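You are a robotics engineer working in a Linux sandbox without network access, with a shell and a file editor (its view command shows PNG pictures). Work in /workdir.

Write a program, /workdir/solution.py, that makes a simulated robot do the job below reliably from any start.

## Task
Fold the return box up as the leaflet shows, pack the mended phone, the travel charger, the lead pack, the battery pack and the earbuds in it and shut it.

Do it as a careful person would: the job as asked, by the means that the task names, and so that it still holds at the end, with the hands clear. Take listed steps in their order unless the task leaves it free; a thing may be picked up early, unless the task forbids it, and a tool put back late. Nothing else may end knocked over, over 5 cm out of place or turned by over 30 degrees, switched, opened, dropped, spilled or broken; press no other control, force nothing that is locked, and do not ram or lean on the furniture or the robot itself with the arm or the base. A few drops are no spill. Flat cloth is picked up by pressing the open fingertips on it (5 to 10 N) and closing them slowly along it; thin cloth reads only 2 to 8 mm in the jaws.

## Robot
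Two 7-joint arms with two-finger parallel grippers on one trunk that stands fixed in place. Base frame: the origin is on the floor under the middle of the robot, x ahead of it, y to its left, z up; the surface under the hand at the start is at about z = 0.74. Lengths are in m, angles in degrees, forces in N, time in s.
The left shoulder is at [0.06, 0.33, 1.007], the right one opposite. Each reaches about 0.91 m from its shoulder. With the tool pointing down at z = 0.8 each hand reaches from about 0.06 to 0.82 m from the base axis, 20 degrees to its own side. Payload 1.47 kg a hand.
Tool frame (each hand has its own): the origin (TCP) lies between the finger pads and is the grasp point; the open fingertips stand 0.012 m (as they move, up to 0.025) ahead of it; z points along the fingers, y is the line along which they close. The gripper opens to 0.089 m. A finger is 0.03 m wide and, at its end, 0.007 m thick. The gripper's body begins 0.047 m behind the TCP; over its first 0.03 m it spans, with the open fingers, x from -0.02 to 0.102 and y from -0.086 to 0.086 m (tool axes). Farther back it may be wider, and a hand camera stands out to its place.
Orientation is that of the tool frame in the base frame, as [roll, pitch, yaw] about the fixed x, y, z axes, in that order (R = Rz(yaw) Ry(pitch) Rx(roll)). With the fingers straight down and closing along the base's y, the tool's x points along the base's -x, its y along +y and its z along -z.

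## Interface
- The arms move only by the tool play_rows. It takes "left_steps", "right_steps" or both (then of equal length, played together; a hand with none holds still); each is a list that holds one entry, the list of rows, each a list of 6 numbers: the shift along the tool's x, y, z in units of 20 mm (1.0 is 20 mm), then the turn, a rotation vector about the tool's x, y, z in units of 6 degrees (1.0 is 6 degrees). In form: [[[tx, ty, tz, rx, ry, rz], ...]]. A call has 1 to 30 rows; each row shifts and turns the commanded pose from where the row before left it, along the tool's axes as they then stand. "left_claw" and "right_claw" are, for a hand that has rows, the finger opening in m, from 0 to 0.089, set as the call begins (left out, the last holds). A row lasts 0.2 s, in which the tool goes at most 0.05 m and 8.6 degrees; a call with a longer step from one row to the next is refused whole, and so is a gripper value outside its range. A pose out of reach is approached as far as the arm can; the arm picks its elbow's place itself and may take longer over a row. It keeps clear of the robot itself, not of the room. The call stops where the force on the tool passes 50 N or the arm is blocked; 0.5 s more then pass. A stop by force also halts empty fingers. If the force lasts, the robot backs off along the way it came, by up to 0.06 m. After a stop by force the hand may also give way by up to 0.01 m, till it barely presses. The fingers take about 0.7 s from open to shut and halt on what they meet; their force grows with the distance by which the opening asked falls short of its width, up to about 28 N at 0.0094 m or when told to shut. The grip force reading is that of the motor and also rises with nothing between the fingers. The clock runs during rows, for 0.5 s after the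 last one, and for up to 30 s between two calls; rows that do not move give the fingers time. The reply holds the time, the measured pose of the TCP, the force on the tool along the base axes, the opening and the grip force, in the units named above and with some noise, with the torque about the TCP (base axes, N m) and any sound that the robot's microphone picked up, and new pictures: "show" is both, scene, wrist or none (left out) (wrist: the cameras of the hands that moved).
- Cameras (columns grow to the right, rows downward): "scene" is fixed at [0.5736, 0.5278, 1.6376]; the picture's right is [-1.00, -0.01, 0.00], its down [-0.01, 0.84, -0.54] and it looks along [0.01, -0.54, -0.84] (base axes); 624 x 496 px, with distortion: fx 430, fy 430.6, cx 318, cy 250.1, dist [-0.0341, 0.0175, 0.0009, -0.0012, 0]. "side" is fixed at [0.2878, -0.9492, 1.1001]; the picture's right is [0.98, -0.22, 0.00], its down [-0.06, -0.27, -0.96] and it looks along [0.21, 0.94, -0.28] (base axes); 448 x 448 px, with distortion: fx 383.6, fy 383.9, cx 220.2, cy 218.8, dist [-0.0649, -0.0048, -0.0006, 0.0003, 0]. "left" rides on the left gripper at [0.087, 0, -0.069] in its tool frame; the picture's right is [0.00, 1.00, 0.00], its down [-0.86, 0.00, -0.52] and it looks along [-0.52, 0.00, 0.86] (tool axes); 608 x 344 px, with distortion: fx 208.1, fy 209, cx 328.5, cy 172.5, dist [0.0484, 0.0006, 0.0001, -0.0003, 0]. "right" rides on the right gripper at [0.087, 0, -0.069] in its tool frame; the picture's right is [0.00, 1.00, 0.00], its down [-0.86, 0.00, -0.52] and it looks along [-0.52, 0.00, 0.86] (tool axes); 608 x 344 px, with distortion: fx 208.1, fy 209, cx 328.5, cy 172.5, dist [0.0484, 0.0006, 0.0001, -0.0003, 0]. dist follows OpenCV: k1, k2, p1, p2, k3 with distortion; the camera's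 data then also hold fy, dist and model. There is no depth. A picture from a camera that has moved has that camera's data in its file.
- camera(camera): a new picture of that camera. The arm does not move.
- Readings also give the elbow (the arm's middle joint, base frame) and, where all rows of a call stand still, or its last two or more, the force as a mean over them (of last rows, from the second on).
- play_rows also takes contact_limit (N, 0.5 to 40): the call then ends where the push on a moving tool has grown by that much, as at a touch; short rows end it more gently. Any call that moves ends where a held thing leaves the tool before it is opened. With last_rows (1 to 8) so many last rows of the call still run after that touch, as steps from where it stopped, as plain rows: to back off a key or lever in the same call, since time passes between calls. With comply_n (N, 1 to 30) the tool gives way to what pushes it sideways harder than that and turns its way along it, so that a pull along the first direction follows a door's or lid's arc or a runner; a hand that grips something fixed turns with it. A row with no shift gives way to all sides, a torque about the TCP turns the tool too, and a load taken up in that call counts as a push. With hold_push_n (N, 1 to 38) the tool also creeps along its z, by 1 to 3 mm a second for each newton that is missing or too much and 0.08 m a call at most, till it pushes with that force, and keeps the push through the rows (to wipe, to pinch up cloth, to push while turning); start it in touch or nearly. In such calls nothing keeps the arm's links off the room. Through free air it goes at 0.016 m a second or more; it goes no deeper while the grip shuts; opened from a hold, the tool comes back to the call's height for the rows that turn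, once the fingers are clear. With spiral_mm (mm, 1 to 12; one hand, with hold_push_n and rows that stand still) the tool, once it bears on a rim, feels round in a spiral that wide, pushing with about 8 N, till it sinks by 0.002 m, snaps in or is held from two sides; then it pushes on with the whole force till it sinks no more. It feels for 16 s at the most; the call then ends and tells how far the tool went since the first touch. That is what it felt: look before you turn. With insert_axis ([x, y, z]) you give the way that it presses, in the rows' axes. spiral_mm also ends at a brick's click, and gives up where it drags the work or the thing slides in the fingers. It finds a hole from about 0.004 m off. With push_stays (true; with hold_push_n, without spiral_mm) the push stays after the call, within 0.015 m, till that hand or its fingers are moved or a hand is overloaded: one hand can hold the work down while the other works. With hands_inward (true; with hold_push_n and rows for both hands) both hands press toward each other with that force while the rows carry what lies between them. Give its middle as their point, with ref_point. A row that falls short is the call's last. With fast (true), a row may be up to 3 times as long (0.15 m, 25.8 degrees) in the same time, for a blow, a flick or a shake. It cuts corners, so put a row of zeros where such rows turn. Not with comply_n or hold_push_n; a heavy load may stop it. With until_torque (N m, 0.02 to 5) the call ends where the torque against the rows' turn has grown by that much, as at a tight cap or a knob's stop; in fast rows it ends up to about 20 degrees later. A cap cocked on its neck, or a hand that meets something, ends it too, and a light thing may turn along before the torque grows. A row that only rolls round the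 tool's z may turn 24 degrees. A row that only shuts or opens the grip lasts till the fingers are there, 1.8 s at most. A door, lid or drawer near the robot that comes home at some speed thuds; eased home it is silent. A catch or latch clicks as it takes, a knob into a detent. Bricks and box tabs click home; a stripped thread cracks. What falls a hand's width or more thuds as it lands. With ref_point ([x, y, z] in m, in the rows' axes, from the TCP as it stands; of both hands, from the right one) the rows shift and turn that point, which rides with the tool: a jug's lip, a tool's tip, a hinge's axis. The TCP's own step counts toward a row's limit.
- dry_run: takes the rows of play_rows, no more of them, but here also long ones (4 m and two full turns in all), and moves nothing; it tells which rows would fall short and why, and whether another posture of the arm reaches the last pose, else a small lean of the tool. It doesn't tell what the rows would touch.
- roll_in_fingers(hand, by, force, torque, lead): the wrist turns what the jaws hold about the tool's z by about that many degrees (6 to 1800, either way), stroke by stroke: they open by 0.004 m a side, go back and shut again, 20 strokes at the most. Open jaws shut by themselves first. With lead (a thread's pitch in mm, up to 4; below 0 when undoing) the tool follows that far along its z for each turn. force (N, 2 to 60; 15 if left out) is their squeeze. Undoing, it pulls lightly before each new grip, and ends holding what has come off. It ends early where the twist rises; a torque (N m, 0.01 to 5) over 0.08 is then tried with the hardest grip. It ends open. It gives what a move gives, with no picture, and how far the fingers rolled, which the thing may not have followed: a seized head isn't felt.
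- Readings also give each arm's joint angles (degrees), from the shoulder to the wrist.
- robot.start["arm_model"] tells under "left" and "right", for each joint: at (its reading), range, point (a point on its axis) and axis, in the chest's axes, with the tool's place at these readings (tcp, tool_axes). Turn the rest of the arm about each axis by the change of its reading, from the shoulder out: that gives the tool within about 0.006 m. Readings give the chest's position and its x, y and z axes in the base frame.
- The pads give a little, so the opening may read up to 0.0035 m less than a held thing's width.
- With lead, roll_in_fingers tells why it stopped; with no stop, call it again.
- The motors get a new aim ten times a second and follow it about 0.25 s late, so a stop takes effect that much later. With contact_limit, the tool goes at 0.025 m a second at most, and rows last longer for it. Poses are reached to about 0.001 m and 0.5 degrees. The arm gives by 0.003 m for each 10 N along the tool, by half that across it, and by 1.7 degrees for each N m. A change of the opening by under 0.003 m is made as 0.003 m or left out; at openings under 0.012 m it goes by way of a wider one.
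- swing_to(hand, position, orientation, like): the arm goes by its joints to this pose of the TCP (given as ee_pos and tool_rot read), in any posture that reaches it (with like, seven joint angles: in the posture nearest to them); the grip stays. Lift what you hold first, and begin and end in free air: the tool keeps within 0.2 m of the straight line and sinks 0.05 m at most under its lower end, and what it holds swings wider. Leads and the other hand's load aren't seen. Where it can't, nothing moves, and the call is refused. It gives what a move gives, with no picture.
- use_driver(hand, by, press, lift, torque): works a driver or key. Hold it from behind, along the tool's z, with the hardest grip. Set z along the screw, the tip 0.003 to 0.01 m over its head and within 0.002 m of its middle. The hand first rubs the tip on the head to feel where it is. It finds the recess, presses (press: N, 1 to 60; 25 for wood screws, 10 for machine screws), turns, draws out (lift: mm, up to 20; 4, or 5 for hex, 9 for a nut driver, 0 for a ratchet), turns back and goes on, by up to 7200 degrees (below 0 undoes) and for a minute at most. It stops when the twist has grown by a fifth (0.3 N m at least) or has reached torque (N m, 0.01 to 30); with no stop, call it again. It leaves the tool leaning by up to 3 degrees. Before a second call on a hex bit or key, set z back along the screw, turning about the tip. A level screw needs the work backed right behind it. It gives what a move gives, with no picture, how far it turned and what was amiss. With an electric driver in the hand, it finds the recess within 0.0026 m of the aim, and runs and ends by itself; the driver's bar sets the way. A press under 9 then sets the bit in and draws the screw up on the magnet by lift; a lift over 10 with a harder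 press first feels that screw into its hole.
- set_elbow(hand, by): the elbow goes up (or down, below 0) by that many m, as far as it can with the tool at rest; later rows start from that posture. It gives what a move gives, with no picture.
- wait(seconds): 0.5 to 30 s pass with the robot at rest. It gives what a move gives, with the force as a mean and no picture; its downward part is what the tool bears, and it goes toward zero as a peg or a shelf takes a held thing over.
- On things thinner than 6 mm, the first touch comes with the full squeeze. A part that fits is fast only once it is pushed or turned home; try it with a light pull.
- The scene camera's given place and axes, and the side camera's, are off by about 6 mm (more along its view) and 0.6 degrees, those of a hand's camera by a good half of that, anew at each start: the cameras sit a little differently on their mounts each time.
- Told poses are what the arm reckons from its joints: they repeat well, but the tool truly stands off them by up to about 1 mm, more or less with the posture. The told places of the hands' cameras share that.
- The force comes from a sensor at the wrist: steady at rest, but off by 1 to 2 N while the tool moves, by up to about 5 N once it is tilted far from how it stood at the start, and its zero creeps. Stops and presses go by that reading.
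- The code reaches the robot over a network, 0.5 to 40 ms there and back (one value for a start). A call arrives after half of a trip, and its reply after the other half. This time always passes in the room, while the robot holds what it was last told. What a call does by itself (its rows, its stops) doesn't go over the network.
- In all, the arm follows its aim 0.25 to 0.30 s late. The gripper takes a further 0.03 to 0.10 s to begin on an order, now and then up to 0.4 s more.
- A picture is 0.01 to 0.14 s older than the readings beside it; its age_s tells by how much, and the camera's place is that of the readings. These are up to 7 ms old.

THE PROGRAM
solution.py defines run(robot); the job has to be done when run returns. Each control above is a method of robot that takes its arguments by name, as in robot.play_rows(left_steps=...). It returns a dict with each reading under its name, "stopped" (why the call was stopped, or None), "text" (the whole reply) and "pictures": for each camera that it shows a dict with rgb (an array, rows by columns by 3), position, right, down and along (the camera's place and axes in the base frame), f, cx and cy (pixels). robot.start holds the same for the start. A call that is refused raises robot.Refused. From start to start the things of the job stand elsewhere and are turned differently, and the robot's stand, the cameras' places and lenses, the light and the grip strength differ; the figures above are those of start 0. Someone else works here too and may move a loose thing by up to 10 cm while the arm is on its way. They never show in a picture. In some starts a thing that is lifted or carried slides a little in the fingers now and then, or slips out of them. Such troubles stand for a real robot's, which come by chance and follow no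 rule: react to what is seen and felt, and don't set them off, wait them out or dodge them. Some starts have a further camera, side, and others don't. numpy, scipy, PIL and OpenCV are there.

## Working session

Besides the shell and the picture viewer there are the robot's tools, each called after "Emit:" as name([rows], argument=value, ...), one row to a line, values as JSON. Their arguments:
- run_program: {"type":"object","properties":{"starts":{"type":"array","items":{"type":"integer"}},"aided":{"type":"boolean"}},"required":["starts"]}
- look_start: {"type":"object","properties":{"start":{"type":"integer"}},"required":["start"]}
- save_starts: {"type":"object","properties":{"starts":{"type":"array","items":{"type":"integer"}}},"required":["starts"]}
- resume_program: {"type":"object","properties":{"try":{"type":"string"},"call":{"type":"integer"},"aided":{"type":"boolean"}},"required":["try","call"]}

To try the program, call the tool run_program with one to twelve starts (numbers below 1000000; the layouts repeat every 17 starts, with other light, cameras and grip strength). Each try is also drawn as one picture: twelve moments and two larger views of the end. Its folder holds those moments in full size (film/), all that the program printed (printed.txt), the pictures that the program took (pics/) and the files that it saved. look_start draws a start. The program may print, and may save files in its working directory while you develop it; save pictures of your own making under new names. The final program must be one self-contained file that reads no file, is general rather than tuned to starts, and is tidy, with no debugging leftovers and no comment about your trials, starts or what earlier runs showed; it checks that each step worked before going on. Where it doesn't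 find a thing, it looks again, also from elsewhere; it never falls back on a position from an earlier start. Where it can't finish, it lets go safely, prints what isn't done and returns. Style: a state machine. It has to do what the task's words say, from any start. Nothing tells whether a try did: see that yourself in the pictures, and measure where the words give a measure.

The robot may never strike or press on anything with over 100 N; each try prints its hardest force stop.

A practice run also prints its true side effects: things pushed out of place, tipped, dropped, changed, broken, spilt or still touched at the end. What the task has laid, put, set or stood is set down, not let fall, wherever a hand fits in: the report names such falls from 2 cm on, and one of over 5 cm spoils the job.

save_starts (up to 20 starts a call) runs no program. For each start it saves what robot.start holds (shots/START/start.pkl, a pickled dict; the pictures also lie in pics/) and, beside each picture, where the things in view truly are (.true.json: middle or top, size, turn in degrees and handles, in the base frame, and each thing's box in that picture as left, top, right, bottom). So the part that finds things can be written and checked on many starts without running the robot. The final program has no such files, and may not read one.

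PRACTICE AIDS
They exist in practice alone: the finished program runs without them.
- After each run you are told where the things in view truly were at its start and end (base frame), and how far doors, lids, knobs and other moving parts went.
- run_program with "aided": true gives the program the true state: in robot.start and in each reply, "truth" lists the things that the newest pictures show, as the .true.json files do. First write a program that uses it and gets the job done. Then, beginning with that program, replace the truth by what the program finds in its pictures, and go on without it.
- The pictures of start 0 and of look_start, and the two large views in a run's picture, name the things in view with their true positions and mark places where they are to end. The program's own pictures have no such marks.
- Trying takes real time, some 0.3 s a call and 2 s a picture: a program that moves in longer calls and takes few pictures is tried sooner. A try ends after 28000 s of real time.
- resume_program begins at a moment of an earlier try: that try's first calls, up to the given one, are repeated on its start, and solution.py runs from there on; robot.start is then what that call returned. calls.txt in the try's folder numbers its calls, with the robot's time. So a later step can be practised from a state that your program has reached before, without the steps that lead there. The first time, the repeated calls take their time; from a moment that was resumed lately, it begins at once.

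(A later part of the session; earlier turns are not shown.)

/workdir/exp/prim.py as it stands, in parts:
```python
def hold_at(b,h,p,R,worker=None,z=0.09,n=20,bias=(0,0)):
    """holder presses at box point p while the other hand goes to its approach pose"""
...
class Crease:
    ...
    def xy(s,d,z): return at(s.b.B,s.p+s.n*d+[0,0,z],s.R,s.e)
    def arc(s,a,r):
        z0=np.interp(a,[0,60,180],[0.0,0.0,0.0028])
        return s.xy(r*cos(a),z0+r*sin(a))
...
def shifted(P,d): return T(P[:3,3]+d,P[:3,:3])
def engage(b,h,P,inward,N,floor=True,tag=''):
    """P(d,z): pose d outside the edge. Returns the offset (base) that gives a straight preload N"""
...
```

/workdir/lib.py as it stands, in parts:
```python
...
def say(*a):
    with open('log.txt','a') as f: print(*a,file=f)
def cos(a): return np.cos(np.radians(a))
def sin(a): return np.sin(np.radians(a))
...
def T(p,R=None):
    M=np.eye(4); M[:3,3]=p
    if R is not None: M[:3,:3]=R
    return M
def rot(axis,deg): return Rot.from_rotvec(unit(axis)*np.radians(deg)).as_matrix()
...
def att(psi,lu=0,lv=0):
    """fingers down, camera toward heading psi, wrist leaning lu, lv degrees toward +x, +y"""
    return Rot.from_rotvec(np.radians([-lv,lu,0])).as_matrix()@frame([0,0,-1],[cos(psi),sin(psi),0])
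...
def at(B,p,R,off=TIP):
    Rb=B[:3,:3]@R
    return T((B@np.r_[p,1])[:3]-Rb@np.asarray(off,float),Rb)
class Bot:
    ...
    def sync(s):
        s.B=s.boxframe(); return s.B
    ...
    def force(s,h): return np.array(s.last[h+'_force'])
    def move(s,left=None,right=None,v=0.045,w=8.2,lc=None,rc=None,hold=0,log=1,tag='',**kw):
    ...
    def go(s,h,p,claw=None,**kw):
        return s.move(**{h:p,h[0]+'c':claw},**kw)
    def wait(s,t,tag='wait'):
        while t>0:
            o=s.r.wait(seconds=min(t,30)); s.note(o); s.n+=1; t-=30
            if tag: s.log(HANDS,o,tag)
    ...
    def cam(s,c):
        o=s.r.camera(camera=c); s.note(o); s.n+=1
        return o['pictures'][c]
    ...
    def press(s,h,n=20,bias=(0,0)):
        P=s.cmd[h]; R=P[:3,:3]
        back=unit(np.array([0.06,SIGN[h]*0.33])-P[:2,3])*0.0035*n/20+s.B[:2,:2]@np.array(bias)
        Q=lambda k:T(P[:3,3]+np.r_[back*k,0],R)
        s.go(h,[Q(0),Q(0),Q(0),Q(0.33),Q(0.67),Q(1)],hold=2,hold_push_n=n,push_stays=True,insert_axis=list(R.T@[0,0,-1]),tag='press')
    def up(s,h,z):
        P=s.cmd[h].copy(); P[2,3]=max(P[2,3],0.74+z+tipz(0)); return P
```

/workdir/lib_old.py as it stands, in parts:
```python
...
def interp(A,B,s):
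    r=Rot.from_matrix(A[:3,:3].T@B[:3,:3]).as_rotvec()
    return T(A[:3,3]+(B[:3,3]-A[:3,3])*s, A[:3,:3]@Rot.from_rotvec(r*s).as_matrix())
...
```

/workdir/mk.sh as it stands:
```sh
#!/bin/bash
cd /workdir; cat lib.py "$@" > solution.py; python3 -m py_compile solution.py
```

View /workdir/runs/027_start11/film.png

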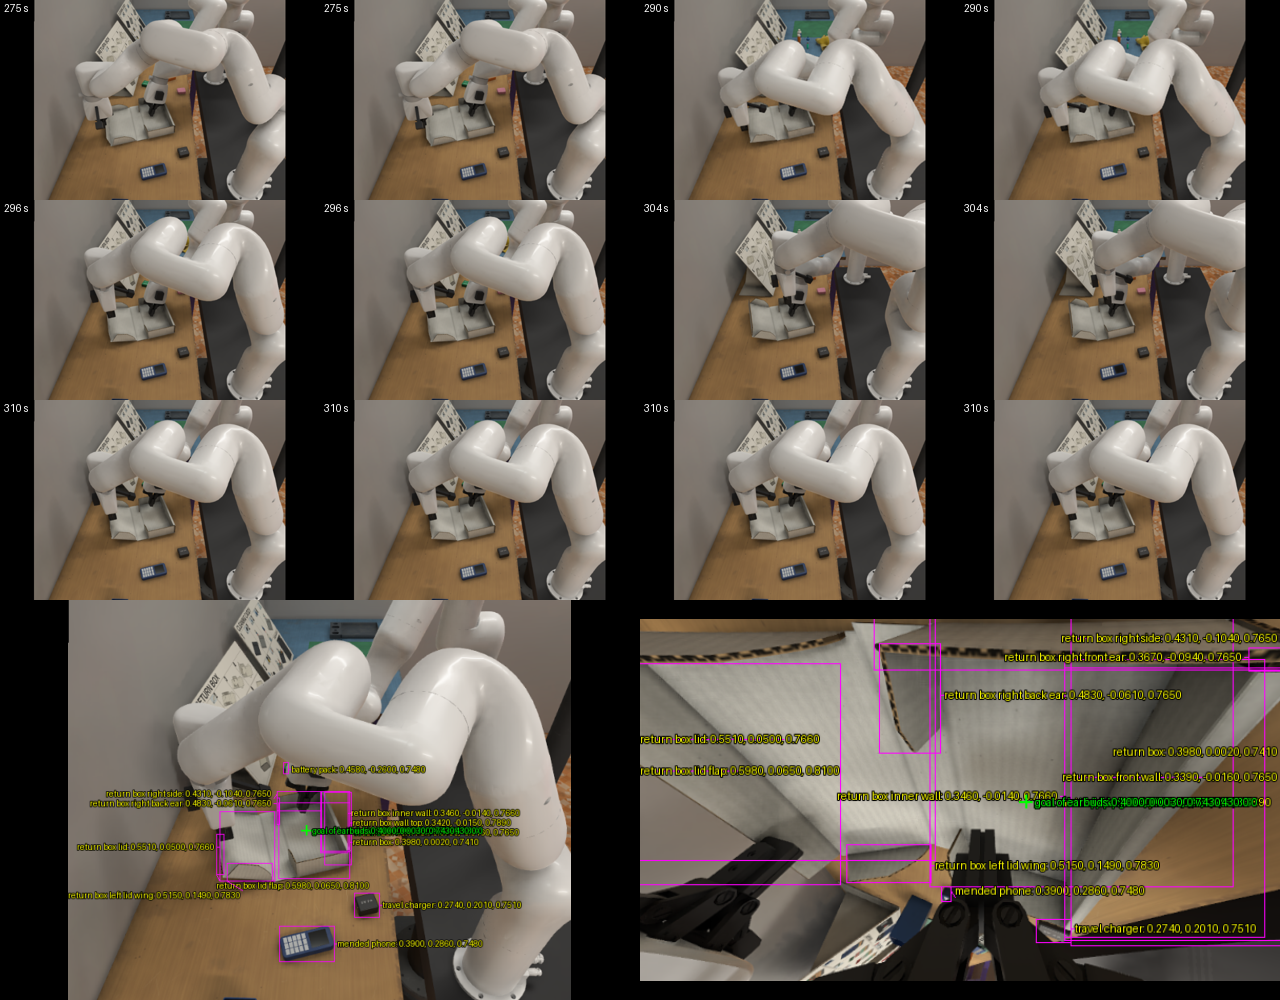

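```bash
cd /workdir && cat > exp/prim2.py <<'EOF'
def fold2(b,h,c,peak,dwell,N=12,log=1):
    L=c.L; inward=-b.B[:3,:3]@c.n
    for attempt in range(3):
        off,F0=engage(b,h,lambda d,z:c.xy(L+d,z),inward,N)
        b.go(h,[shifted(c.arc(a,L),off*(1+a/250)) for a in (3,8,15,23,32)],tag='s1',hold=1,log=log)
        b.go(h,[c.xy(L+0.006,0.016),c.xy(L+0.006,0.005),c.xy(L+0.005,0.002)],hold=1,tag='release',log=log)
        P=lambda a:c.xy(L*cos(a)-np.interp(a,[15,45,90],[0.005,0.005,0.0]),max(0.0015,L*sin(a)-0.009))
        b.go(h,[P(a) for a in (15,22,30,38,48)],tag='s2',log=log)
        b.go(h,[P(a) for a in (58,70,82)],tag='82',hold=2,log=log)
        if np.linalg.norm(b.force(h)-F0)>1.2: break
        b.go(h,[c.xy(0.01,L+0.012),c.xy(L+0.008,L+0.012)],log=0); N+=2
    else: raise RuntimeError('no lift')
    P=lambda a,r=L-0.009:c.arc(a,r)
    b.go(h,[P(a) for a in np.r_[np.linspace(95,peak-14,int((peak-104)/14)+2),peak-7,peak]],hold=1,tag='peak',log=log)
    if dwell: b.wait(dwell)
    b.go(h,[P(a) for a in np.linspace(peak,120,int((peak-120)/20)+2)[1:]]+[P(105),P(85,L-0.004),P(72,L+0.003),P(72,L+0.02)],tag='rest',log=log)
def about(B,u,z,a):
    """turn about the box's v axis through (u,z); positive lifts what lies behind it"""
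    return B@T([u,0,z])@T([0,0,0],rot([0,-1,0],a))@T([-u,0,-z])@np.linalg.inv(B)
def raise_lid(b,top=75):
    h='left'; R=att(0)
    G=lambda z:at(b.B,[0.168,0.106,z],R,[0,0,0])
    hold_at(b,'right',[0.02,-0.02],att(-90,-10,-15),G(0.08),n=15)
    b.go(h,[G(0.08),G(0.05),G(0.031)],claw=0.03,hold=1,log=0)
    b.go(h,G(0.031),claw=0,hold=3,tag='pinch',show='wrist')
    for aa in ((8,16,24),(32,40,48),np.linspace(56,top,3)):
        b.go(h,[about(b.B,0.0615,0.0014,a)@G(0.031) for a in aa],tag=f'a{aa[-1]}')
    b.wait(2)
    b.go(h,[about(b.B,0.0615,0.0014,a)@G(0.031) for a in (60,50,42)],tag='back')
    b.go(h,b.cmd[h],claw=0.03,hold=3,tag='open')
    P=about(b.B,0.0615,0.0014,42)@G(0.08)
    b.move(left=[P,at(b.B,[0.1,0.13,0.17],R)],right=b.up('right',0.09),show='both',log=2)
EOF
cat > exp/e16.py <<'EOF'
def run(robot):
    b=Bot(robot); b.cam('scene'); b.sync()
    c=Crease(b,[0.2214,0.01],0,0.039,turn=90)
    b.go('left',c.xy(0.045,0.09),log=0)
    hold_at(b,'right',[0.125,0.0],att(-90,-25,0),c.xy(0.045,0.03),n=30,bias=(0.002,0))
    b.cam('left')
    fold2(b,'left',c,176,7,N=14)
    b.cam('left')
    b.move(left=b.up('left',0.07),right=b.up('right',0.09),log=2); say('call',b.n)
    raise_lid(b); say('call',b.n)
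EOF
./mk.sh exp/prim.py exp/prim2.py exp/e16.py
```

```text
(no output)
```

Emit:
resume_program(try="023_start11", call=111, aided=true)

```text
start 11: the program ran to its end; ended at 276 s after 31 calls; force stops 0; side effects: none; picture: runs/028_start11/film.png
truly, at the start (base frame, m): return box middle [0.382, 0.005, 0.741], turned -69.0 degrees; mended phone middle [0.39, 0.286, 0.748], turned 107.0 degrees; return box inside top [0.383, 0.006, 0.743], turned -69.0 degrees; travel charger middle [0.274, 0.201, 0.751], turned -164.0 degrees; lead pack middle [0.33, -0.325, 0.75], turned -154.0 degrees; battery pack middle [0.458, -0.26, 0.748], turned -18.0 degrees; earbuds middle [0.264, -0.198, 0.751], turned 10.0 degrees; return box left side middle [0.334, 0.132, 0.741], turned to 0.0 degrees (shut 90.0, open 0.0); return box left back ear middle [0.414, 0.162, 0.741], turned to 0.0 degrees (shut 90.0, open 0.0); return box right front ear middle [0.347, -0.152, 0.741], turned to -0.0 degrees (shut 90.0, open 0.0); return box leaflet middle [0.615, -0.365, 0.873], turned -92.0 degrees; return box back wall middle [0.461, 0.035, 0.741], turned to -0.0 degrees (shut 90.0, open 0.0); return box right side middle [0.429, -0.121, 0.741], turned to 0.0 degrees (shut 90.0, open 0.0); return box left front ear middle [0.252, 0.101, 0.741], turned to -0.0 degrees (shut 90.0, open 0.0); return box front wall middle [0.302, -0.024, 0.741], turned to -0.0 degrees (shut 90.0, open 0.0); return box left lid wing middle [0.495, 0.181, 0.741], turned to 0.0 degrees (shut 90.0, open 0.0)
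truly, at the end (base frame, m): return box middle [0.398, 0.001, 0.741], turned -73.0 degrees; mended phone middle [0.39, 0.286, 0.748], turned 107.0 degrees; return box inside top [0.399, 0.001, 0.743], turned -73.0 degrees; travel charger middle [0.274, 0.201, 0.751], turned -164.0 degrees; lead pack middle [0.33, -0.325, 0.75], turned -154.0 degrees; battery pack middle [0.458, -0.26, 0.748], turned -18.0 degrees; earbuds middle [0.264, -0.198, 0.751], turned 10.0 degrees; return box wall top middle [0.342, -0.017, 0.789], turned to 85.1 degrees (shut 90.0, open 0.0); return box inner wall middle [0.345, -0.016, 0.766], turned to 94.0 degrees (shut 90.0, open 0.0); return box right back ear middle [0.482, -0.063, 0.765], turned to 83.2 degrees (shut 90.0, open 0.0); return box front wall middle [0.339, -0.018, 0.765], turned to 89.4 degrees (shut 90.0, open 0.0); return box right side middle [0.431, -0.106, 0.765], turned to 88.9 degrees (shut 90.0, open 0.0); return box back wall middle [0.476, 0.025, 0.754], turned to 31.6 degrees (shut 90.0, open 0.0); return box right front ear middle [0.367, -0.096, 0.766], turned to 89.6 degrees (shut 90.0, open 0.0); return box left lid wing middle [0.502, 0.146, 0.812], turned to 89.9 degrees (shut 90.0, open 0.0); return box left back ear middle [0.43, 0.101, 0.765], turned to 83.8 degrees (shut 90.0, open 0.0)
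truly, parts that move: return box left side turns from 90 (shut) to 0 (open) degrees: 0 at the start, 0 to 90.2 on the way, 89.3 at the end; return box left back ear turns from 90 (shut) to 0 (open) degrees: 0 at the start, 0 to 88.1 on the way, 83.8 at the end; return box right front ear turns from 90 (shut) to 0 (open) degrees: -0 at the start, -0 to 89.6 on the way, 89.6 at the end; return box back wall turns from 90 (shut) to 0 (open) degrees: -0 at the start, -0.2 to 71 on the way, 31.6 at the end; return box right side turns from 90 (shut) to 0 (open) degrees: 0 at the start, 0 to 90.2 on the way, 88.9 at the end; return box left front ear turns from 90 (shut) to 0 (open) degrees: -0 at the start, -0 to -0 on the way, -0 at the end; return box front wall turns from 90 (shut) to 0 (open) degrees: -0 at the start, -0 to 89.4 on the way, 89.4 at the end; return box left lid wing turns from 90 (shut) to 0 (open) degrees: 0 at the start, 0 to 94.3 on the way, 89.9 at the end
```

```bash
cd /workdir && cat runs/028_start11/log.txt | cut -c1-220; tail -3 runs/028_start11/calls.txt
```

```text
#4 229s press R(128,1,3.0) F(-7,1,30) | LLW94 RLW94 LBE83 RBE80 LS90 RS90 box(2,0,0,t0)
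#9 234s e0 L(266,10,2.3) F(11,-3,-1) | LLW94 RLW94 LF4 LBE83 RBE80 LS90 RS90 box(0,0,0,t0)
#10 235s e1 L(266,10,2.0) F(11,-1,-0) | LLW94 RLW94 LF3 LBE83 RBE80 LS90 RS90 box(0,0,0,t0)
#11 236s e2 L(265,10,2.7) F(14,-2,-1) | LLW94 RLW94 LF4 LBE83 RBE80 LS90 RS90 box(0,0,0,t0)
off [-11.2508  -1.971   -1.5   ]
#12 238s s1 L(257,10,23.7) F(11,0,1) | LLW94 RLW94 LF38 LBE83 RBE80 LS90 RS90 box(0,0,0,t0)
#13 239s release L(273,10,2.7) F(0,0,-0) | LLW94 RLW94 LF15 LBE83 RBE80 LS90 RS90 box(0,0,0,t0)
#14 241s s2 L(257,11,24.9) F(8,-1,2) | LLW94 RLW94 LF41 LBE83 RBE80 LS90 RS90 box(0,0,0,t0)
#15 242s 82 L(240,11,36.4) F(7,1,6) | LLW94 RLW94 LF69 LBE83 RBE80 LS90 RS90 box(0,0,0,t0)
#16 245s peak L(199,10,7.8) F(0,1,4) | LLW94 RLW94 LF168 LBE83 RBE80 LS90 RS90 box(0,0,0,t0)
#17 252s wait L(199,10,7.3) F(0,1,3) R(126,1,3.0) F(-6,1,29) | LLW94 RLW94 LF169 LBE83 RBE80 LS90 RS90 box(0,0,0,t0)
#18 254s rest L(247,11,56.5) F(0,-0,-1) | LLW94 RLW94 LF100 LBE83 RBE80 LS90 RS90 box(0,0,0,t0)
#20 255s  L(247,10,70.4) F(0,-0,-1) R(122,-1,72.8) F(-0,0,-0) | LLW94 RLW94 LF100 LBE83 RBE80 LS90 RS90 box(-2,-1,0,t0)
call 20
#22 261s press R(16,-22,6.3) F(1,1,14) | LLW94 LF100 LBE83 RBE80 RS90 WT85 IW94 FW89 box(-0,-1,0,t0)
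#24 264s pinch L(169,106,6.4) F(1,2,-0) w2.8 | LLW90 LBE83 RBE80 RS90 WT85 IW94 FW89 box(-0,-1,0,t0)
#25 265s a24 L(158,106,47.3) F(2,0,-5) w2.8 | LLW90 L4 LBE83 BW21 RBE81 RS89 WT85 IW94 FW89 box(-0,-1,0,t0)
#26 267s a48 L(130,106,83.2) F(2,2,-4) w3.1 | LLW90 L3 LBE86 BW46 RBE85 RS89 WT85 IW94 FW89 box(-0,-1,0,t0)
#27 268s a75.0 L(86,106,105.7) F(4,1,1) w2.8 | LLW90 LBE88 BW71 RBE88 LS89 RS89 WT85 IW94 FW89 box(-0,-1,0,t0)
#28 271s wait L(85,107,105.7) F(3,1,1) w2.8 R(16,-22,6.1) F(-2,-0,15) | LLW90 LBE88 BW71 RBE88 LS89 RS89 WT85 IW94 FW89 box(-2,-2,0,t0)
#29 272s back L(138,107,75.8) F(1,3,-0) w3.1 | LLW90 L2 LBE85 BW39 RBE85 RS89 WT85 IW94 FW89 box(-2,-2,0,t0)
#30 274s open L(137,106,75.7) F(0,-0,-1) w30.1 | LLW90 LBE84 BW32 RBE83 RS89 WT85 IW94 FW89 box(-2,-2,0,t0)
#31 276s  L(101,129,169.9) F(0,-0,0) w30.1 R(14,-23,83.9) F(-0,-0,-1) | LLW90 LBE84 BW32 RBE83 RS89 WT85 IW94 FW89 RFE90 box(-2,-2,0,t0)
call 31
140 272.4 s play_rows
141 273.9 s play_rows
142 276.1 s play_rows
```

```bash
cd /workdir && cat > exp/e17.py <<'EOF'
def run(robot):
    b=Bot(robot); b.cam('scene'); b.sync(); h='left'
    c=Crease(b,[0.0615,0.02],0,0.161,turn=180)
    R=att(0,-30,0); G=lambda d:at(b.B,[-0.03,-0.1115,0.043],R,[0,0,d])
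    b.move(left=[c.xy(0.16,0.17)],right=[b.up('right',0.12),G(0.06)],lc=0,rc=0.03,log=0)
    b.move(left=[c.xy(0.16,0.09),c.xy(0.16,0.055)],right=[G(0.02),G(0)],log=2)
    b.go('right',G(0),claw=0,hold=3,tag='pinch'); b.cam('left'); b.sync()
    P=lambda a:c.xy(0.159*cos(a)-0.002,0.159*sin(a)-0.025)
    for aa in ((32,38,45),(55,65),(75,85),(92,)):
        b.go(h,[P(a) for a in aa],tag=f'a{aa[-1]}',log=2)
    Q=lambda l,r=0.09:c.xy(r*-sin(l),0.0486+r*cos(l))
    b.cam('scene')
    for ll in ((10,20),(30,38)):
        b.go(h,[Q(l) for l in ll],tag=f'l{ll[-1]}',log=2)
    say('call',b.n)
    b.go('right',G(0),claw=0.03,hold=3,tag='open')
    b.go('right',[G(0.06),at(b.B,[-0.12,-0.2,0.15],R)],tag='away',show='wrist')
    for ll in ((45,),(52,),(60,),(68,),(75,),(82,),(88,),(91,)):
        b.go(h,[Q(l,0.085) for l in ll],tag=f'l{ll[-1]}',hold=1)
        if b.force(h)[2]>25: break
    b.wait(8); b.cam('scene'); say('call',b.n)
    for z in (0.055,0.065,0.08,0.13):
        b.go(h,c.xy(-0.085,z),tag='off',hold=1)
    b.cam('scene'); b.wait(3)
EOF
./mk.sh exp/prim.py exp/prim2.py exp/e17.py
```

```text
(no output)
```

Emit:
resume_program(try="028_start11", call=142, aided=true)

```text
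start 11: the program ran to its end; ended at 321 s after 31 calls; force stops 0; side effects: px box is still touched; picture: runs/029_start11/film.png
truly, at the start (base frame, m): return box middle [0.382, 0.005, 0.741], turned -69.0 degrees; mended phone middle [0.39, 0.286, 0.748], turned 107.0 degrees; return box inside top [0.383, 0.006, 0.743], turned -69.0 degrees; travel charger middle [0.274, 0.201, 0.751], turned -164.0 degrees; lead pack middle [0.33, -0.325, 0.75], turned -154.0 degrees; battery pack middle [0.458, -0.26, 0.748], turned -18.0 degrees; earbuds middle [0.264, -0.198, 0.751], turned 10.0 degrees; return box left side middle [0.334, 0.132, 0.741], turned to 0.0 degrees (shut 90.0, open 0.0); return box left back ear middle [0.414, 0.162, 0.741], turned to 0.0 degrees (shut 90.0, open 0.0); return box right front ear middle [0.347, -0.152, 0.741], turned to -0.0 degrees (shut 90.0, open 0.0); return box leaflet middle [0.615, -0.365, 0.873], turned -92.0 degrees; return box back wall middle [0.461, 0.035, 0.741], turned to -0.0 degrees (shut 90.0, open 0.0); return box right side middle [0.429, -0.121, 0.741], turned to 0.0 degrees (shut 90.0, open 0.0); return box left front ear middle [0.252, 0.101, 0.741], turned to -0.0 degrees (shut 90.0, open 0.0); return box front wall middle [0.302, -0.024, 0.741], turned to -0.0 degrees (shut 90.0, open 0.0); return box left lid wing middle [0.495, 0.181, 0.741], turned to 0.0 degrees (shut 90.0, open 0.0)
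truly, at the end (base frame, m): return box middle [0.232, -0.137, 0.741], turned -40.0 degrees; mended phone middle [0.39, 0.286, 0.748], turned 107.0 degrees; return box inside top [0.233, -0.136, 0.743], turned -40.0 degrees; travel charger middle [0.274, 0.201, 0.751], turned -164.0 degrees; lead pack middle [0.33, -0.325, 0.75], turned -154.0 degrees; battery pack middle [0.458, -0.26, 0.748], turned -18.0 degrees; earbuds middle [0.221, -0.248, 0.751], turned -11.0 degrees; return box lid flap middle [0.342, -0.006, 0.854], turned to 99.2 degrees (shut 90.0, open 0.0); return box lid middle [0.324, -0.027, 0.805], turned to 5.7 degrees (shut 90.0, open 0.0); return box right lid wing middle [0.399, -0.102, 0.82], turned to 93.5 degrees (shut 90.0, open 0.0); return box right side middle [0.317, -0.208, 0.765], turned to 91.3 degrees (shut 90.0, open 0.0); return box left lid wing middle [0.236, 0.035, 0.82], turned to 89.9 degrees (shut 90.0, open 0.0); return box right back ear middle [0.335, -0.146, 0.764], turned to 87.2 degrees (shut 90.0, open 0.0); return box wall top middle [0.194, -0.182, 0.789], turned to 85.1 degrees (shut 90.0, open 0.0); return box back wall middle [0.284, -0.075, 0.755], turned to 34.8 degrees (shut 90.0, open 0.0); return box inner wall middle [0.197, -0.179, 0.766], turned to 94.0 degrees (shut 90.0, open 0.0)
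truly, parts that move: return box left side turns from 90 (shut) to 0 (open) degrees: 0 at the start, 0 to 90.2 on the way, 89.3 at the end; return box left back ear turns from 90 (shut) to 0 (open) degrees: 0 at the start, 0 to 88.1 on the way, 84.3 at the end; return box right front ear turns from 90 (shut) to 0 (open) degrees: -0 at the start, -0 to 89.6 on the way, 89.6 at the end; return box back wall turns from 90 (shut) to 0 (open) degrees: -0 at the start, -0.2 to 71 on the way, 34.8 at the end; return box right side turns from 90 (shut) to 0 (open) degrees: 0 at the start, 0 to 91.3 on the way, 91.3 at the end; return box left front ear turns from 90 (shut) to 0 (open) degrees: -0 at the start, -0 to -0 on the way, -0 at the end; return box front wall turns from 90 (shut) to 0 (open) degrees: -0 at the start, -0 to 89.4 on the way, 89.4 at the end; return box left lid wing turns from 90 (shut) to 0 (open) degrees: 0 at the start, 0 to 94.3 on the way, 89.9 at the end
```

```bash
cd /workdir && cat runs/029_start11/log.txt | cut -c1-220; tail -3 runs/029_start11/calls.txt
```

```text
#4 286s  L(236,20,54.3) F(0,0,-0) R(-19,-111,21.4) F(-0,-0,-1) w30.1 | WT85 IW94 RBE83 FW89 RS89 RFE90 LLW90 LF100 box(0,0,0,t0)
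#5 288s pinch R(-19,-111,22.3) F(-1,-1,-0) w2.8 | WT85 IW94 RBE83 FW89 RS89 RFE90 LLW90 LF100 box(0,1,0,t0)
#7 289s a45 L(186,20,86.5) F(2,-0,-0) R(-19,-112,22.4) F(-1,-0,-0) w3.1 | WT85 IW94 RBE86 FW89 RS89 RFE90 LLW90 LF100 L2 box(-1,0,0,t0)
#8 290s a65 L(141,20,118.0) F(1,0,-1) R(-20,-112,22.5) F(-1,-0,-1) w2.8 | WT85 IW94 RBE88 FW89 RS89 RFE90 LLW90 LF100 L6 box(0,-0,0,t0)
#9 291s a85 L(88,20,132.8) F(1,0,-1) R(-20,-112,22.7) F(-1,-0,-0) w3.1 | WT85 IW94 RBE89 RS89 RFE90 LLW90 LF100 L8 RLW94 box(0,-0,0,t0)
#10 292s a92 L(69,20,132.6) F(1,0,-0) R(-19,-112,22.6) F(-1,-0,-0) w3.1 | WT85 IW94 RBE90 RS89 RFE90 LLW90 LF100 L8 RLW94 box(0,-0,0,t0)
#12 292s l20 L(45,21,132.7) F(3,-0,-1) R(-20,-112,22.8) F(-3,0,-0) w3.1 | WT85 IW94 RBE90 RS89 RFE90 LLW90 LF100 L19 RLW94 box(-2,1,1,t0)
#13 293s l38 L(29,20,127.8) F(15,5,15) R(-27,-112,21.9) F(-12,-5,-2) w4.0 | WT85 IW94 RBE90 RS89 RFE90 LLW90 LF99 L22 RLW94 box(-14,1,3,t0)
call 13
#14 295s open R(-19,-112,22.0) F(-1,-1,0) w30.1 | IW94 RBE89 RS91 BW66 RFE90 LLW90 LF99 L9 RLW94 box(-100,-26,25,t0)
#15 297s away R(-121,-200,149.8) F(-0,-0,-0) w30.1 | WT85 RBE88 RS91 BW50 LLW90 LBE86 LF99 L8 RLW94 box(-137,-43,26,t0)
#16 298s l45 L(15,20,107.9) F(1,0,-0) | WT85 RBE88 RS91 BW50 LLW90 LBE86 LF99 L8 RLW94 box(-140,-45,27,t0)
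#17 299s l52 L(9,21,100.0) F(1,0,-1) | WT85 RBE88 RS91 BW50 LLW90 LBE86 LF99 L8 RLW94 box(-147,-48,28,t0)
#18 300s l60 L(2,20,90.2) F(1,0,-0) | WT85 RBE88 RS91 BW48 LLW90 LBE86 LF99 L8 RLW94 box(-157,-55,29,t0)
#19 301s l68 L(-3,20,79.4) F(0,0,-0) | WT85 RBE88 RS91 BW42 LLW90 LBE85 LF99 L7 RLW94 box(-171,-65,31,t0)
#20 302s l75 L(-7,21,69.9) F(0,0,-0) | WT85 RBE87 RS91 BW38 LLW90 LBE85 LF99 L6 RLW94 box(-183,-71,32,t0)
#21 303s l82 L(-9,21,59.9) F(0,0,-0) | WT85 RBE87 RS91 BW36 LLW90 LBE84 LF99 L6 RLW94 box(-190,-78,33,t3)
#22 304s l88 L(-10,20,50.3) F(0,1,-0) | WT85 RBE87 RS91 BW35 LLW90 LBE84 LF99 L6 RLW94 box(-198,-82,33,t6)
#23 305s l91 L(-10,20,46.4) F(0,0,-0) | WT85 RBE87 RS91 BW34 LLW90 LBE84 LF99 L6 RLW94 box(-199,-84,33,t7)
#24 313s wait L(-10,20,46.3) F(0,1,-1) R(-121,-200,149.8) F(-0,-0,-0) w30.1 | WT85 RBE87 RS91 BW34 LLW90 LBE84 LF99 L6 RLW94 box(-199,-84,33,t7)
call 25
#26 314s off L(-10,21,54.0) F(0,0,-0) | WT85 RBE87 RS91 BW35 LLW90 LBE84 LF99 L6 RLW94 box(-199,-84,33,t0)
#27 315s off L(-9,21,63.5) F(0,0,-0) | WT85 RBE87 RS91 BW35 LLW90 LBE84 LF99 L6 RLW94 box(-199,-84,33,t0)
#28 316s off L(-10,21,79.1) F(0,0,-1) | WT85 RBE87 RS91 BW35 LLW90 LBE84 LF99 L6 RLW94 box(-199,-84,33,t0)
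#29 317s off L(-10,21,129.1) F(0,0,-0) | WT85 IW94 RBE87 RS91 BW35 LLW90 LF99 L6 RLW94 box(-199,-84,33,t0)
#31 321s wait L(-10,21,128.9) F(0,0,-1) R(-121,-200,150.8) F(-0,-0,-1) w30.1 | WT85 IW94 RBE87 RS91 BW35 LLW90 LF99 L6 RLW94 box(-199,-84,33,t0)
171 317.4 s play_rows
172 317.4 s camera
173 320.9 s wait
```

View /workdir/runs/029_start11/film.png

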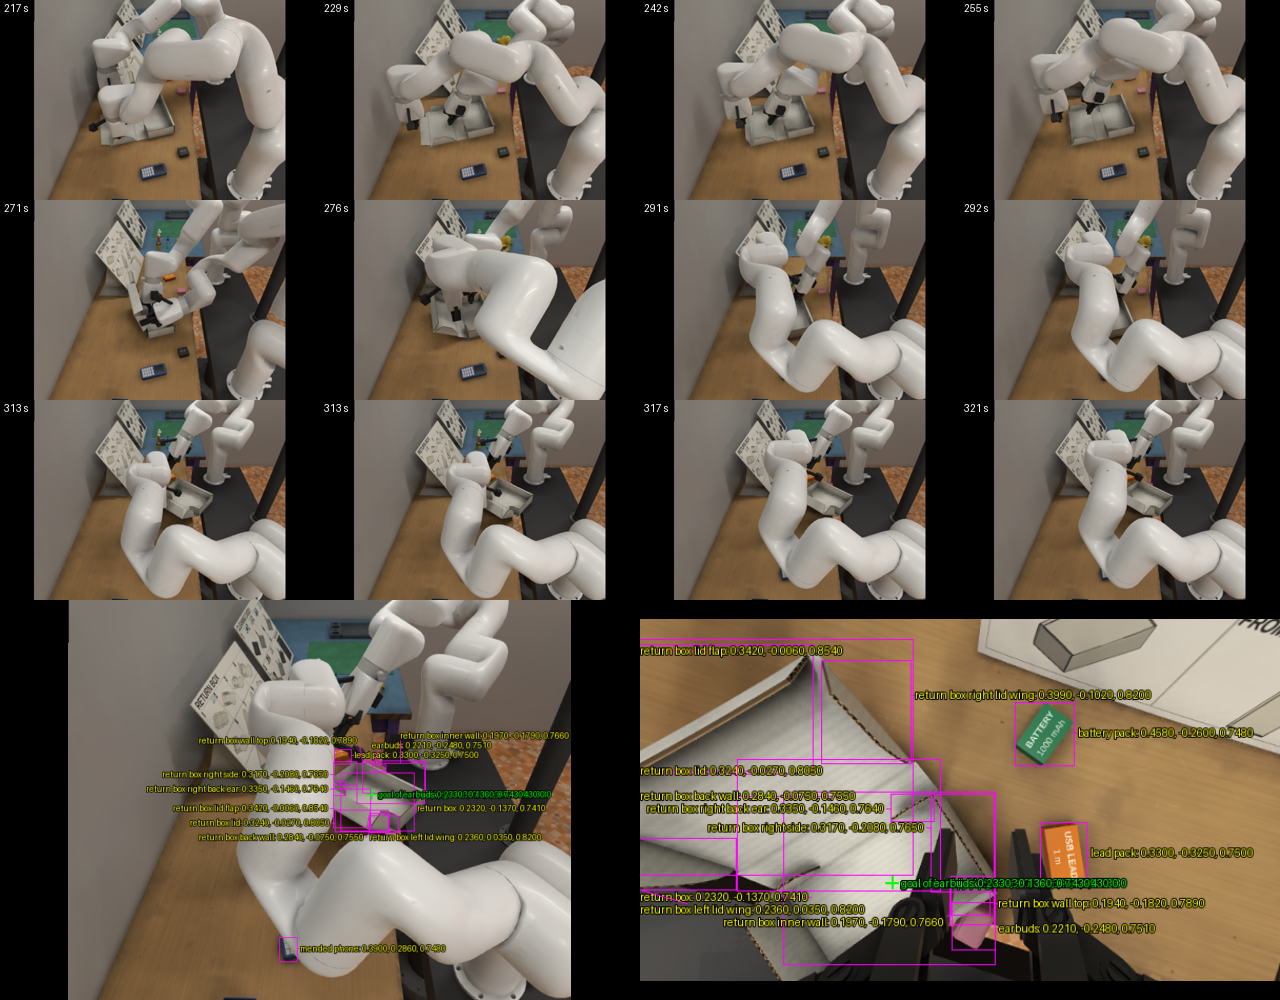

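```bash
cd /workdir && sed -i 's/R=att(0,-30,0)/R=att(180,-30,0)/; s/for ll in ((10,20),(30,38)):/for ll in ((10,20),(30,),(38,)):/; s/    say(.call.,b.n)\n    b.go(.right/XX/' exp/e17.py && sed -i "s/b.go('right',G(0),claw=0.03,hold=3,tag='open')/b.wait(3)\n    if np.linalg.norm(b.force(h))>7: return\n    b.go('right',G(0),claw=0.03,hold=3,tag='open')/; s/b.go(h,c.xy(-0.085,z)/b.go(h,c.xy(-0.085,z)/" exp/e17.py && ./mk.sh exp/prim.py exp/prim2.py exp/e17.py
```

```text
(no output)
```

Emit:
resume_program(try="028_start11", call=142, aided=true)

```text
start 11: the program ran to its end; ended at 330 s after 33 calls; force stops 0; side effects: px buds on the floor; px box is still touched; picture: runs/030_start11/film.png
truly, at the start (base frame, m): return box middle [0.382, 0.005, 0.741], turned -69.0 degrees; mended phone middle [0.39, 0.286, 0.748], turned 107.0 degrees; return box inside top [0.383, 0.006, 0.743], turned -69.0 degrees; travel charger middle [0.274, 0.201, 0.751], turned -164.0 degrees; lead pack middle [0.33, -0.325, 0.75], turned -154.0 degrees; battery pack middle [0.458, -0.26, 0.748], turned -18.0 degrees; earbuds middle [0.264, -0.198, 0.751], turned 10.0 degrees; return box left side middle [0.334, 0.132, 0.741], turned to 0.0 degrees (shut 90.0, open 0.0); return box left back ear middle [0.414, 0.162, 0.741], turned to 0.0 degrees (shut 90.0, open 0.0); return box right front ear middle [0.347, -0.152, 0.741], turned to -0.0 degrees (shut 90.0, open 0.0); return box leaflet middle [0.615, -0.365, 0.873], turned -92.0 degrees; return box back wall middle [0.461, 0.035, 0.741], turned to -0.0 degrees (shut 90.0, open 0.0); return box right side middle [0.429, -0.121, 0.741], turned to 0.0 degrees (shut 90.0, open 0.0); return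 box left front ear middle [0.252, 0.101, 0.741], turned to -0.0 degrees (shut 90.0, open 0.0); return box front wall middle [0.302, -0.024, 0.741], turned to -0.0 degrees (shut 90.0, open 0.0); return box left lid wing middle [0.495, 0.181, 0.741], turned to 0.0 degrees (shut 90.0, open 0.0)
truly, at the end (base frame, m): return box middle [0.222, -0.116, 0.741], turned -50.0 degrees; mended phone middle [0.39, 0.286, 0.748], turned 107.0 degrees; return box inside top [0.223, -0.115, 0.743], turned -50.0 degrees; travel charger middle [0.274, 0.201, 0.751], turned -164.0 degrees; lead pack middle [0.33, -0.325, 0.75], turned -154.0 degrees; battery pack middle [0.458, -0.26, 0.748], turned -18.0 degrees; earbuds middle [0.25, -0.439, 0.019], turned -90.0 degrees; return box lid flap middle [0.331, -0.023, 0.873], turned to 100.7 degrees (shut 90.0, open 0.0); return box lid middle [0.321, -0.032, 0.818], turned to 16.5 degrees (shut 90.0, open 0.0); return box right lid wing middle [0.379, -0.121, 0.83], turned to 93.5 degrees (shut 90.0, open 0.0); return box right side middle [0.294, -0.201, 0.765], turned to 89.4 degrees (shut 90.0, open 0.0); return box left lid wing middle [0.242, 0.041, 0.83], turned to 89.9 degrees (shut 90.0, open 0.0); return box right back ear middle [0.323, -0.142, 0.765], turned to 85.3 degrees (shut 90.0, open 0.0); return box back wall middle [0.283, -0.064, 0.757], turned to 39.4 degrees (shut 90.0, open 0.0); return box wall top middle [0.177, -0.154, 0.789], turned to 85.1 degrees (shut 90.0, open 0.0); return box left back ear middle [0.213, -0.012, 0.765], turned to 85.0 degrees (shut 90.0, open 0.0)
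truly, parts that move: return box left side turns from 90 (shut) to 0 (open) degrees: 0 at the start, 0 to 0 on the way, 0 at the end; return box left back ear turns from 90 (shut) to 0 (open) degrees: 0 at the start, 0 to 87 on the way, 85 at the end; return box right front ear turns from 90 (shut) to 0 (open) degrees: -0 at the start, -0 to 89.6 on the way, 89.6 at the end; return box back wall turns from 90 (shut) to 0 (open) degrees: -0 at the start, -0 to 61.7 on the way, 39.4 at the end; return box right side turns from 90 (shut) to 0 (open) degrees: 0 at the start, 0 to 89.4 on the way, 89.4 at the end; return box left front ear turns from 90 (shut) to 0 (open) degrees: -0 at the start, -0 to -0 on the way, -0 at the end; return box front wall turns from 90 (shut) to 0 (open) degrees: -0 at the start, -0 to 89.4 on the way, 89.4 at the end; return box left lid wing turns from 90 (shut) to 0 (open) degrees: 0 at the start, 0 to 89.9 on the way, 89.9 at the end
```

```bash
cd /workdir && cat runs/030_start11/log.txt | cut -c1-220; tail -3 runs/030_start11/calls.txt
```

```text
#4 290s  L(235,20,54.2) F(0,0,-0) R(-19,-112,21.7) F(-0,-0,-0) w30.1 | WT85 IW94 RBE83 FW89 RS89 RFE90 LLW90 LF100 box(0,0,0,t0)
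#5 292s pinch R(-19,-111,22.1) F(-1,-0,0) w2.8 | WT85 IW94 RBE83 FW89 RS89 RFE90 LLW90 LF100 box(0,1,0,t0)
#7 293s a45 L(186,20,86.8) F(1,0,-1) R(-19,-112,22.1) F(-1,-0,-0) w2.8 | WT85 IW94 RBE86 FW89 RS89 RFE90 LLW90 LF100 L2 box(0,-0,0,t0)
#8 294s a65 L(141,20,118.1) F(1,0,-1) R(-20,-112,22.1) F(-1,-0,-0) w2.8 | WT85 IW94 RBE88 FW89 RS89 RFE90 LLW90 LF100 L6 box(0,-0,0,t0)
#9 295s a85 L(88,20,132.2) F(1,0,-1) R(-20,-112,22.1) F(-1,-1,-0) w2.8 | WT85 IW94 RBE89 RS89 RFE90 LLW90 LF100 L8 RLW94 box(0,-0,0,t0)
#10 297s a92 L(68,20,133.0) F(1,1,-1) R(-20,-113,22.0) F(-2,-1,-1) w3.1 | WT85 IW94 RBE90 RS89 RFE90 LLW90 LF100 L8 RLW94 box(-0,-1,0,t0)
#12 298s l20 L(45,20,133.0) F(2,-0,-0) R(-20,-112,22.0) F(-2,-0,-1) w3.1 | WT85 IW94 RBE90 RS89 RFE90 LLW90 LF100 L19 RLW94 box(-2,1,1,t0)
#13 298s l30 L(30,20,126.1) F(2,-1,0) R(-20,-112,22.0) F(-2,0,-1) w3.1 | WT85 IW94 RBE90 RS89 RFE90 LLW90 LF100 L30 RLW94 box(-2,1,1,t0)
#14 299s l38 L(20,20,119.5) F(2,-1,1) R(-20,-112,22.0) F(-2,0,-1) w3.1 | WT85 IW94 RBE90 RS89 RFE90 LLW90 LF100 L38 RLW94 box(-2,1,1,t0)
call 14
#15 303s wait L(20,20,119.1) F(1,-1,1) R(-20,-112,22.0) F(-2,1,-0) w3.1 | WT85 IW94 RBE90 RS89 RFE90 LLW90 LF100 L38 RLW94 box(-2,1,1,t0)
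#16 304s open R(-19,-112,21.9) F(-0,-0,-0) w30.1 | IW94 RBE88 RS89 BW62 RFE90 LLW90 LF100 L20 RLW94 box(-91,-20,19,t0)
#17 307s away R(-122,-200,149.6) F(-0,-0,-0) w30.1 | WT85 RBE87 RS89 BW57 LLW90 LBE87 LF100 L20 RLW94 box(-104,-22,18,t0)
#18 308s l45 L(15,20,108.8) F(1,-0,1) | WT85 RBE87 RS89 BW55 LLW90 LBE87 LF100 L21 RLW94 box(-110,-24,18,t0)
#19 308s l52 L(8,20,100.5) F(0,0,-1) | WT85 RBE86 RS89 BW48 LLW90 LBE86 LF100 L20 RLW94 box(-137,-30,19,t0)
#20 310s l60 L(1,21,90.5) F(0,0,-0) | WT85 RBE86 RS89 BW43 LLW90 LBE86 LF100 L18 RLW94 box(-157,-40,21,t0)
#21 310s l68 L(-4,20,79.7) F(0,1,-0) | WT85 RBE85 RS89 BW40 LLW90 LBE85 LF100 L17 RLW94 box(-173,-50,23,t3)
#22 311s l75 L(-8,21,69.7) F(0,0,-1) | WT85 RBE85 RS89 BW40 LLW90 LBE85 LF100 L17 RLW94 box(-186,-54,24,t0)
#23 312s l82 L(-9,20,60.3) F(0,1,-0) | WT85 RBE85 RS89 BW40 LLW90 LBE85 LF101 L17 RLW94 box(-187,-56,23,t0)
#24 313s l88 L(-10,20,50.9) F(0,1,-0) | WT85 RBE85 RS89 BW39 LLW90 LBE85 LF101 L17 RLW94 box(-199,-59,23,t5)
#25 314s l91 L(-10,20,47.1) F(1,0,0) heard: thud | WT85 RBE85 RS89 BW39 LLW90 LBE85 LF101 L17 RLW94 box(-203,-60,23,t7)
#26 323s wait L(-10,20,47.1) F(0,0,0) R(-121,-200,149.5) F(-0,-0,-0) w30.1 | WT85 RBE85 RS89 BW39 LLW90 LBE85 LF101 L17 RLW94 box(-203,-60,23,t7)
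call 27
#28 324s off L(-10,21,54.6) F(0,0,-0) | WT85 RBE85 RS89 BW39 LLW90 LBE85 LF101 L16 RLW94 box(-203,-61,23,t0)
#29 325s off L(-10,21,64.1) F(0,0,-0) | WT85 RBE85 RS89 BW39 LLW90 LBE85 LF101 L16 RLW94 box(-203,-61,23,t0)
#30 326s off L(-10,20,79.4) F(0,0,-0) | WT85 RBE85 RS89 BW39 LLW90 LBE85 LF101 L16 RLW94 box(-203,-61,23,t0)
#31 327s off L(-10,20,128.9) F(0,0,-0) | WT85 RBE85 RS89 BW39 LLW90 LBE85 LF101 L16 RLW94 box(-203,-61,23,t0)
#33 330s wait L(-10,20,128.7) F(0,0,-0) R(-121,-200,149.5) F(-0,-0,-0) w30.1 | WT85 RBE85 RS89 BW39 LLW90 LBE85 LF101 L16 RLW94 box(-203,-61,23,t0)
173 326.6 s play_rows
174 326.6 s camera
175 330.1 s wait
```

```bash
cd /workdir && cat > exp/e18.py <<'EOF'
def run(robot):
    b=Bot(robot); b.cam('scene'); b.sync(); h='left'
    c=Crease(b,[0.0615,0.035],0,0.161,turn=180)
    R=att(-90,-12,-8); G=lambda z:at(b.B,[-0.061,-0.05,z],R)
    b.move(left=[c.xy(0.16,0.17)],right=[b.up('right',0.12),G(0.12)],lc=0,rc=0,log=0)
    b.move(left=[c.xy(0.16,0.09),c.xy(0.16,0.06),c.xy(0.16,0.055)],right=[G(0.075),G(0.061),G(0.055)],log=2)
    b.press('right',20); b.cam('left'); b.sync()
    P=lambda a:c.xy(0.159*cos(a)-0.002,0.159*sin(a)-0.025)
    for aa in ((32,38,45),(55,65),(75,85),(92,)):
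        b.go(h,[P(a) for a in aa],tag=f'a{aa[-1]}',log=2)
    Q=lambda l,r=0.085:c.xy(r*-sin(l),0.0486+r*cos(l))
    b.cam('scene')
    for ll in ((10,20),(30,38),(45,),(52,),(60,),(68,),(75,),(82,),(88,),(91,)):
        b.go(h,[Q(l) for l in ll],tag=f'l{ll[-1]}',hold=1)
        if np.linalg.norm(b.force(h))>20: break
    b.wait(8); b.cam('scene'); say('call',b.n)
    for z in (0.055,0.065,0.08,0.11):
        b.go(h,c.xy(-0.085,z),tag='off',hold=1)
    b.cam('scene'); b.wait(3)
EOF
./mk.sh exp/prim.py exp/prim2.py exp/e18.py
```

```text
(no output)
```

Emit:
resume_program(try="028_start11", call=142, aided=true)

```text
start 11: the program crashed; ended at 302 s after 16 calls; force stops 1, the hardest at 57 N; side effects: px box roll is still touched; px box lid is still touched; picture: runs/031_start11/film.png
truly, at the start (base frame, m): return box middle [0.382, 0.005, 0.741], turned -69.0 degrees; mended phone middle [0.39, 0.286, 0.748], turned 107.0 degrees; return box inside top [0.383, 0.006, 0.743], turned -69.0 degrees; travel charger middle [0.274, 0.201, 0.751], turned -164.0 degrees; lead pack middle [0.33, -0.325, 0.75], turned -154.0 degrees; battery pack middle [0.458, -0.26, 0.748], turned -18.0 degrees; earbuds middle [0.264, -0.198, 0.751], turned 10.0 degrees; return box left side middle [0.334, 0.132, 0.741], turned to 0.0 degrees (shut 90.0, open 0.0); return box left back ear middle [0.414, 0.162, 0.741], turned to 0.0 degrees (shut 90.0, open 0.0); return box right front ear middle [0.347, -0.152, 0.741], turned to -0.0 degrees (shut 90.0, open 0.0); return box leaflet middle [0.615, -0.365, 0.873], turned -92.0 degrees; return box back wall middle [0.461, 0.035, 0.741], turned to -0.0 degrees (shut 90.0, open 0.0); return box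 right side middle [0.429, -0.121, 0.741], turned to 0.0 degrees (shut 90.0, open 0.0); return box left front ear middle [0.252, 0.101, 0.741], turned to -0.0 degrees (shut 90.0, open 0.0); return box front wall middle [0.302, -0.024, 0.741], turned to -0.0 degrees (shut 90.0, open 0.0); return box left lid wing middle [0.495, 0.181, 0.741], turned to 0.0 degrees (shut 90.0, open 0.0)
truly, at the end (base frame, m): return box middle [0.388, 0.004, 0.741], turned -64.0 degrees; mended phone middle [0.39, 0.286, 0.748], turned 107.0 degrees; return box inside top [0.39, 0.004, 0.743], turned -64.0 degrees; travel charger middle [0.274, 0.201, 0.751], turned -164.0 degrees; lead pack middle [0.33, -0.325, 0.75], turned -154.0 degrees; battery pack middle [0.458, -0.26, 0.748], turned -18.0 degrees; earbuds middle [0.264, -0.198, 0.751], turned 10.0 degrees; return box lid middle [0.418, 0.018, 0.838], turned to 29.4 degrees (shut 90.0, open 0.0); return box wall top middle [0.336, -0.022, 0.789], turned to 86.3 degrees (shut 90.0, open 0.0); return box lid flap middle [0.379, -0.001, 0.875], turned to 96.3 degrees (shut 90.0, open 0.0); return box right front ear middle [0.372, -0.096, 0.765], turned to 89.6 degrees (shut 90.0, open 0.0); return box front wall middle [0.333, -0.024, 0.765], turned to 89.9 degrees (shut 90.0, open 0.0); return box inner wall middle [0.339, -0.02, 0.766], turned to 92.8 degrees (shut 90.0, open 0.0); return box left lid wing middle [0.356, 0.107, 0.831], turned to 89.9 degrees (shut 90.0, open 0.0); return box right lid wing middle [0.45, -0.084, 0.831], turned to 93.6 degrees (shut 90.0, open 0.0); return box right side middle [0.438, -0.097, 0.765], turned to 89.1 degrees (shut 90.0, open 0.0)
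truly, parts that move: return box left side turns from 90 (shut) to 0 (open) degrees: 0 at the start, 0 to 0 on the way, 0 at the end; return box left back ear turns from 90 (shut) to 0 (open) degrees: 0 at the start, 0 to 83.8 on the way, 83.8 at the end; return box right front ear turns from 90 (shut) to 0 (open) degrees: -0 at the start, -0 to 90.5 on the way, 89.6 at the end; return box back wall turns from 90 (shut) to 0 (open) degrees: -0 at the start, -0 to 78.9 on the way, 78.9 at the end; return box right side turns from 90 (shut) to 0 (open) degrees: 0 at the start, 0 to 89.1 on the way, 89.1 at the end; return box left front ear turns from 90 (shut) to 0 (open) degrees: -0 at the start, -0 to -0 on the way, -0 at the end; return box front wall turns from 90 (shut) to 0 (open) degrees: -0 at the start, -0 to 90.6 on the way, 89.9 at the end; return box left lid wing turns from 90 (shut) to 0 (open) degrees: 0 at the start, 0 to 89.9 on the way, 89.9 at the end
Traceback (most recent call last):
  File "solution.py", line 289, in run
    b.go(h,c.xy(-0.085,z),tag='off',hold=1)
    ~~~~^^^^^^^^^^^^^^^^^^^^^^^^^^^^^^^^^^^
  File "solution.py", line 105, in go
    return s.move(**{h:p,h[0]+'c':claw},**kw)
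           ~~~~~~^^^^^^^^^^^^^^^^^^^^^^^^^^^^
  File "solution.py", line 100, in move
    if 'contact_limit' not in kw and 'held thing' not in o['text']: s.log(way,o,tag); raise RuntimeError('stop')
                                                                                      ^^^^^^^^^^^^^^^^^^^^^^^^^^
RuntimeError: stop
```

```bash
cd /workdir && cat runs/031_start11/log.txt | cut -c1-220; tail -3 runs/031_start11/calls.txt
```

```text
#3 283s  L(236,35,54.3) F(0,0,-0) R(-62,-50,54.8) F(-0,-0,-0) | WT85 IW94 RBE83 FW89 RS89 RFE90 LLW90 LF100 box(0,0,0,t0)
#4 285s press R(-57,-48,50.8) F(-5,-1,28) | WT86 IW94 RBE83 FW91 RS89 RFE90 LLW90 LF100 box(3,2,1,t0)
#6 286s a45 L(187,36,87.1) F(1,0,-1) R(-61,-49,50.9) F(-2,0,22) | WT86 IW93 RBE86 FW90 RS89 RFE90 LLW90 LF100 L2 box(-1,0,-0,t0)
#7 287s a65 L(142,36,118.7) F(1,1,-0) R(-62,-49,51.1) F(-2,0,20) | WT86 IW93 RBE87 FW90 RS89 RFE90 LLW90 LF100 L5 box(-1,0,-0,t1)
#8 288s a85 L(89,36,132.9) F(1,0,-0) R(-62,-49,51.1) F(-2,0,20) | WT86 IW93 FW90 RS89 BW79 RFE90 LLW90 LF100 L8 box(-1,0,-0,t1)
#9 289s a92 L(69,36,133.2) F(1,0,-0) R(-62,-49,51.1) F(-2,0,20) | WT86 IW93 FW90 RS89 RFE90 LLW90 LF100 L8 RLW94 box(-1,0,-0,t1)
#11 290s l20 L(48,35,128.9) F(2,-0,1) | WT86 IW93 FW90 RS89 RFE90 LLW90 LF100 L18 RLW94 box(-1,0,-0,t1)
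#12 292s l38 L(29,37,120.1) F(10,6,10) | WT86 IW93 FW90 RS89 RFE90 LLW90 LF99 L28 RLW94 box(-7,2,4,t0)
#13 293s l45 L(27,37,119.3) F(18,11,20) | WT86 IW93 FW89 RS89 RFE90 LLW90 LF98 L28 RLW94 box(-8,2,4,t0)
#14 301s wait L(24,36,117.5) F(13,7,17) R(-68,-51,49.3) F(-13,-3,20) | WT86 IW93 FW90 RS89 RFE90 LLW90 LF98 L30 RLW94 box(-10,2,6,t0)
call 15
#16 302s off L(26,34,112.6) F(1,1,1) stops so far: 1, the hardest at 57 N stopped in row 3 (left hand): the force on the tool passed its limit at 57 N (the readings are from after the stop); the commanded | WT86 IW93 FW9
156 301.4 s wait
157 301.4 s camera
158 302.4 s play_rows
```

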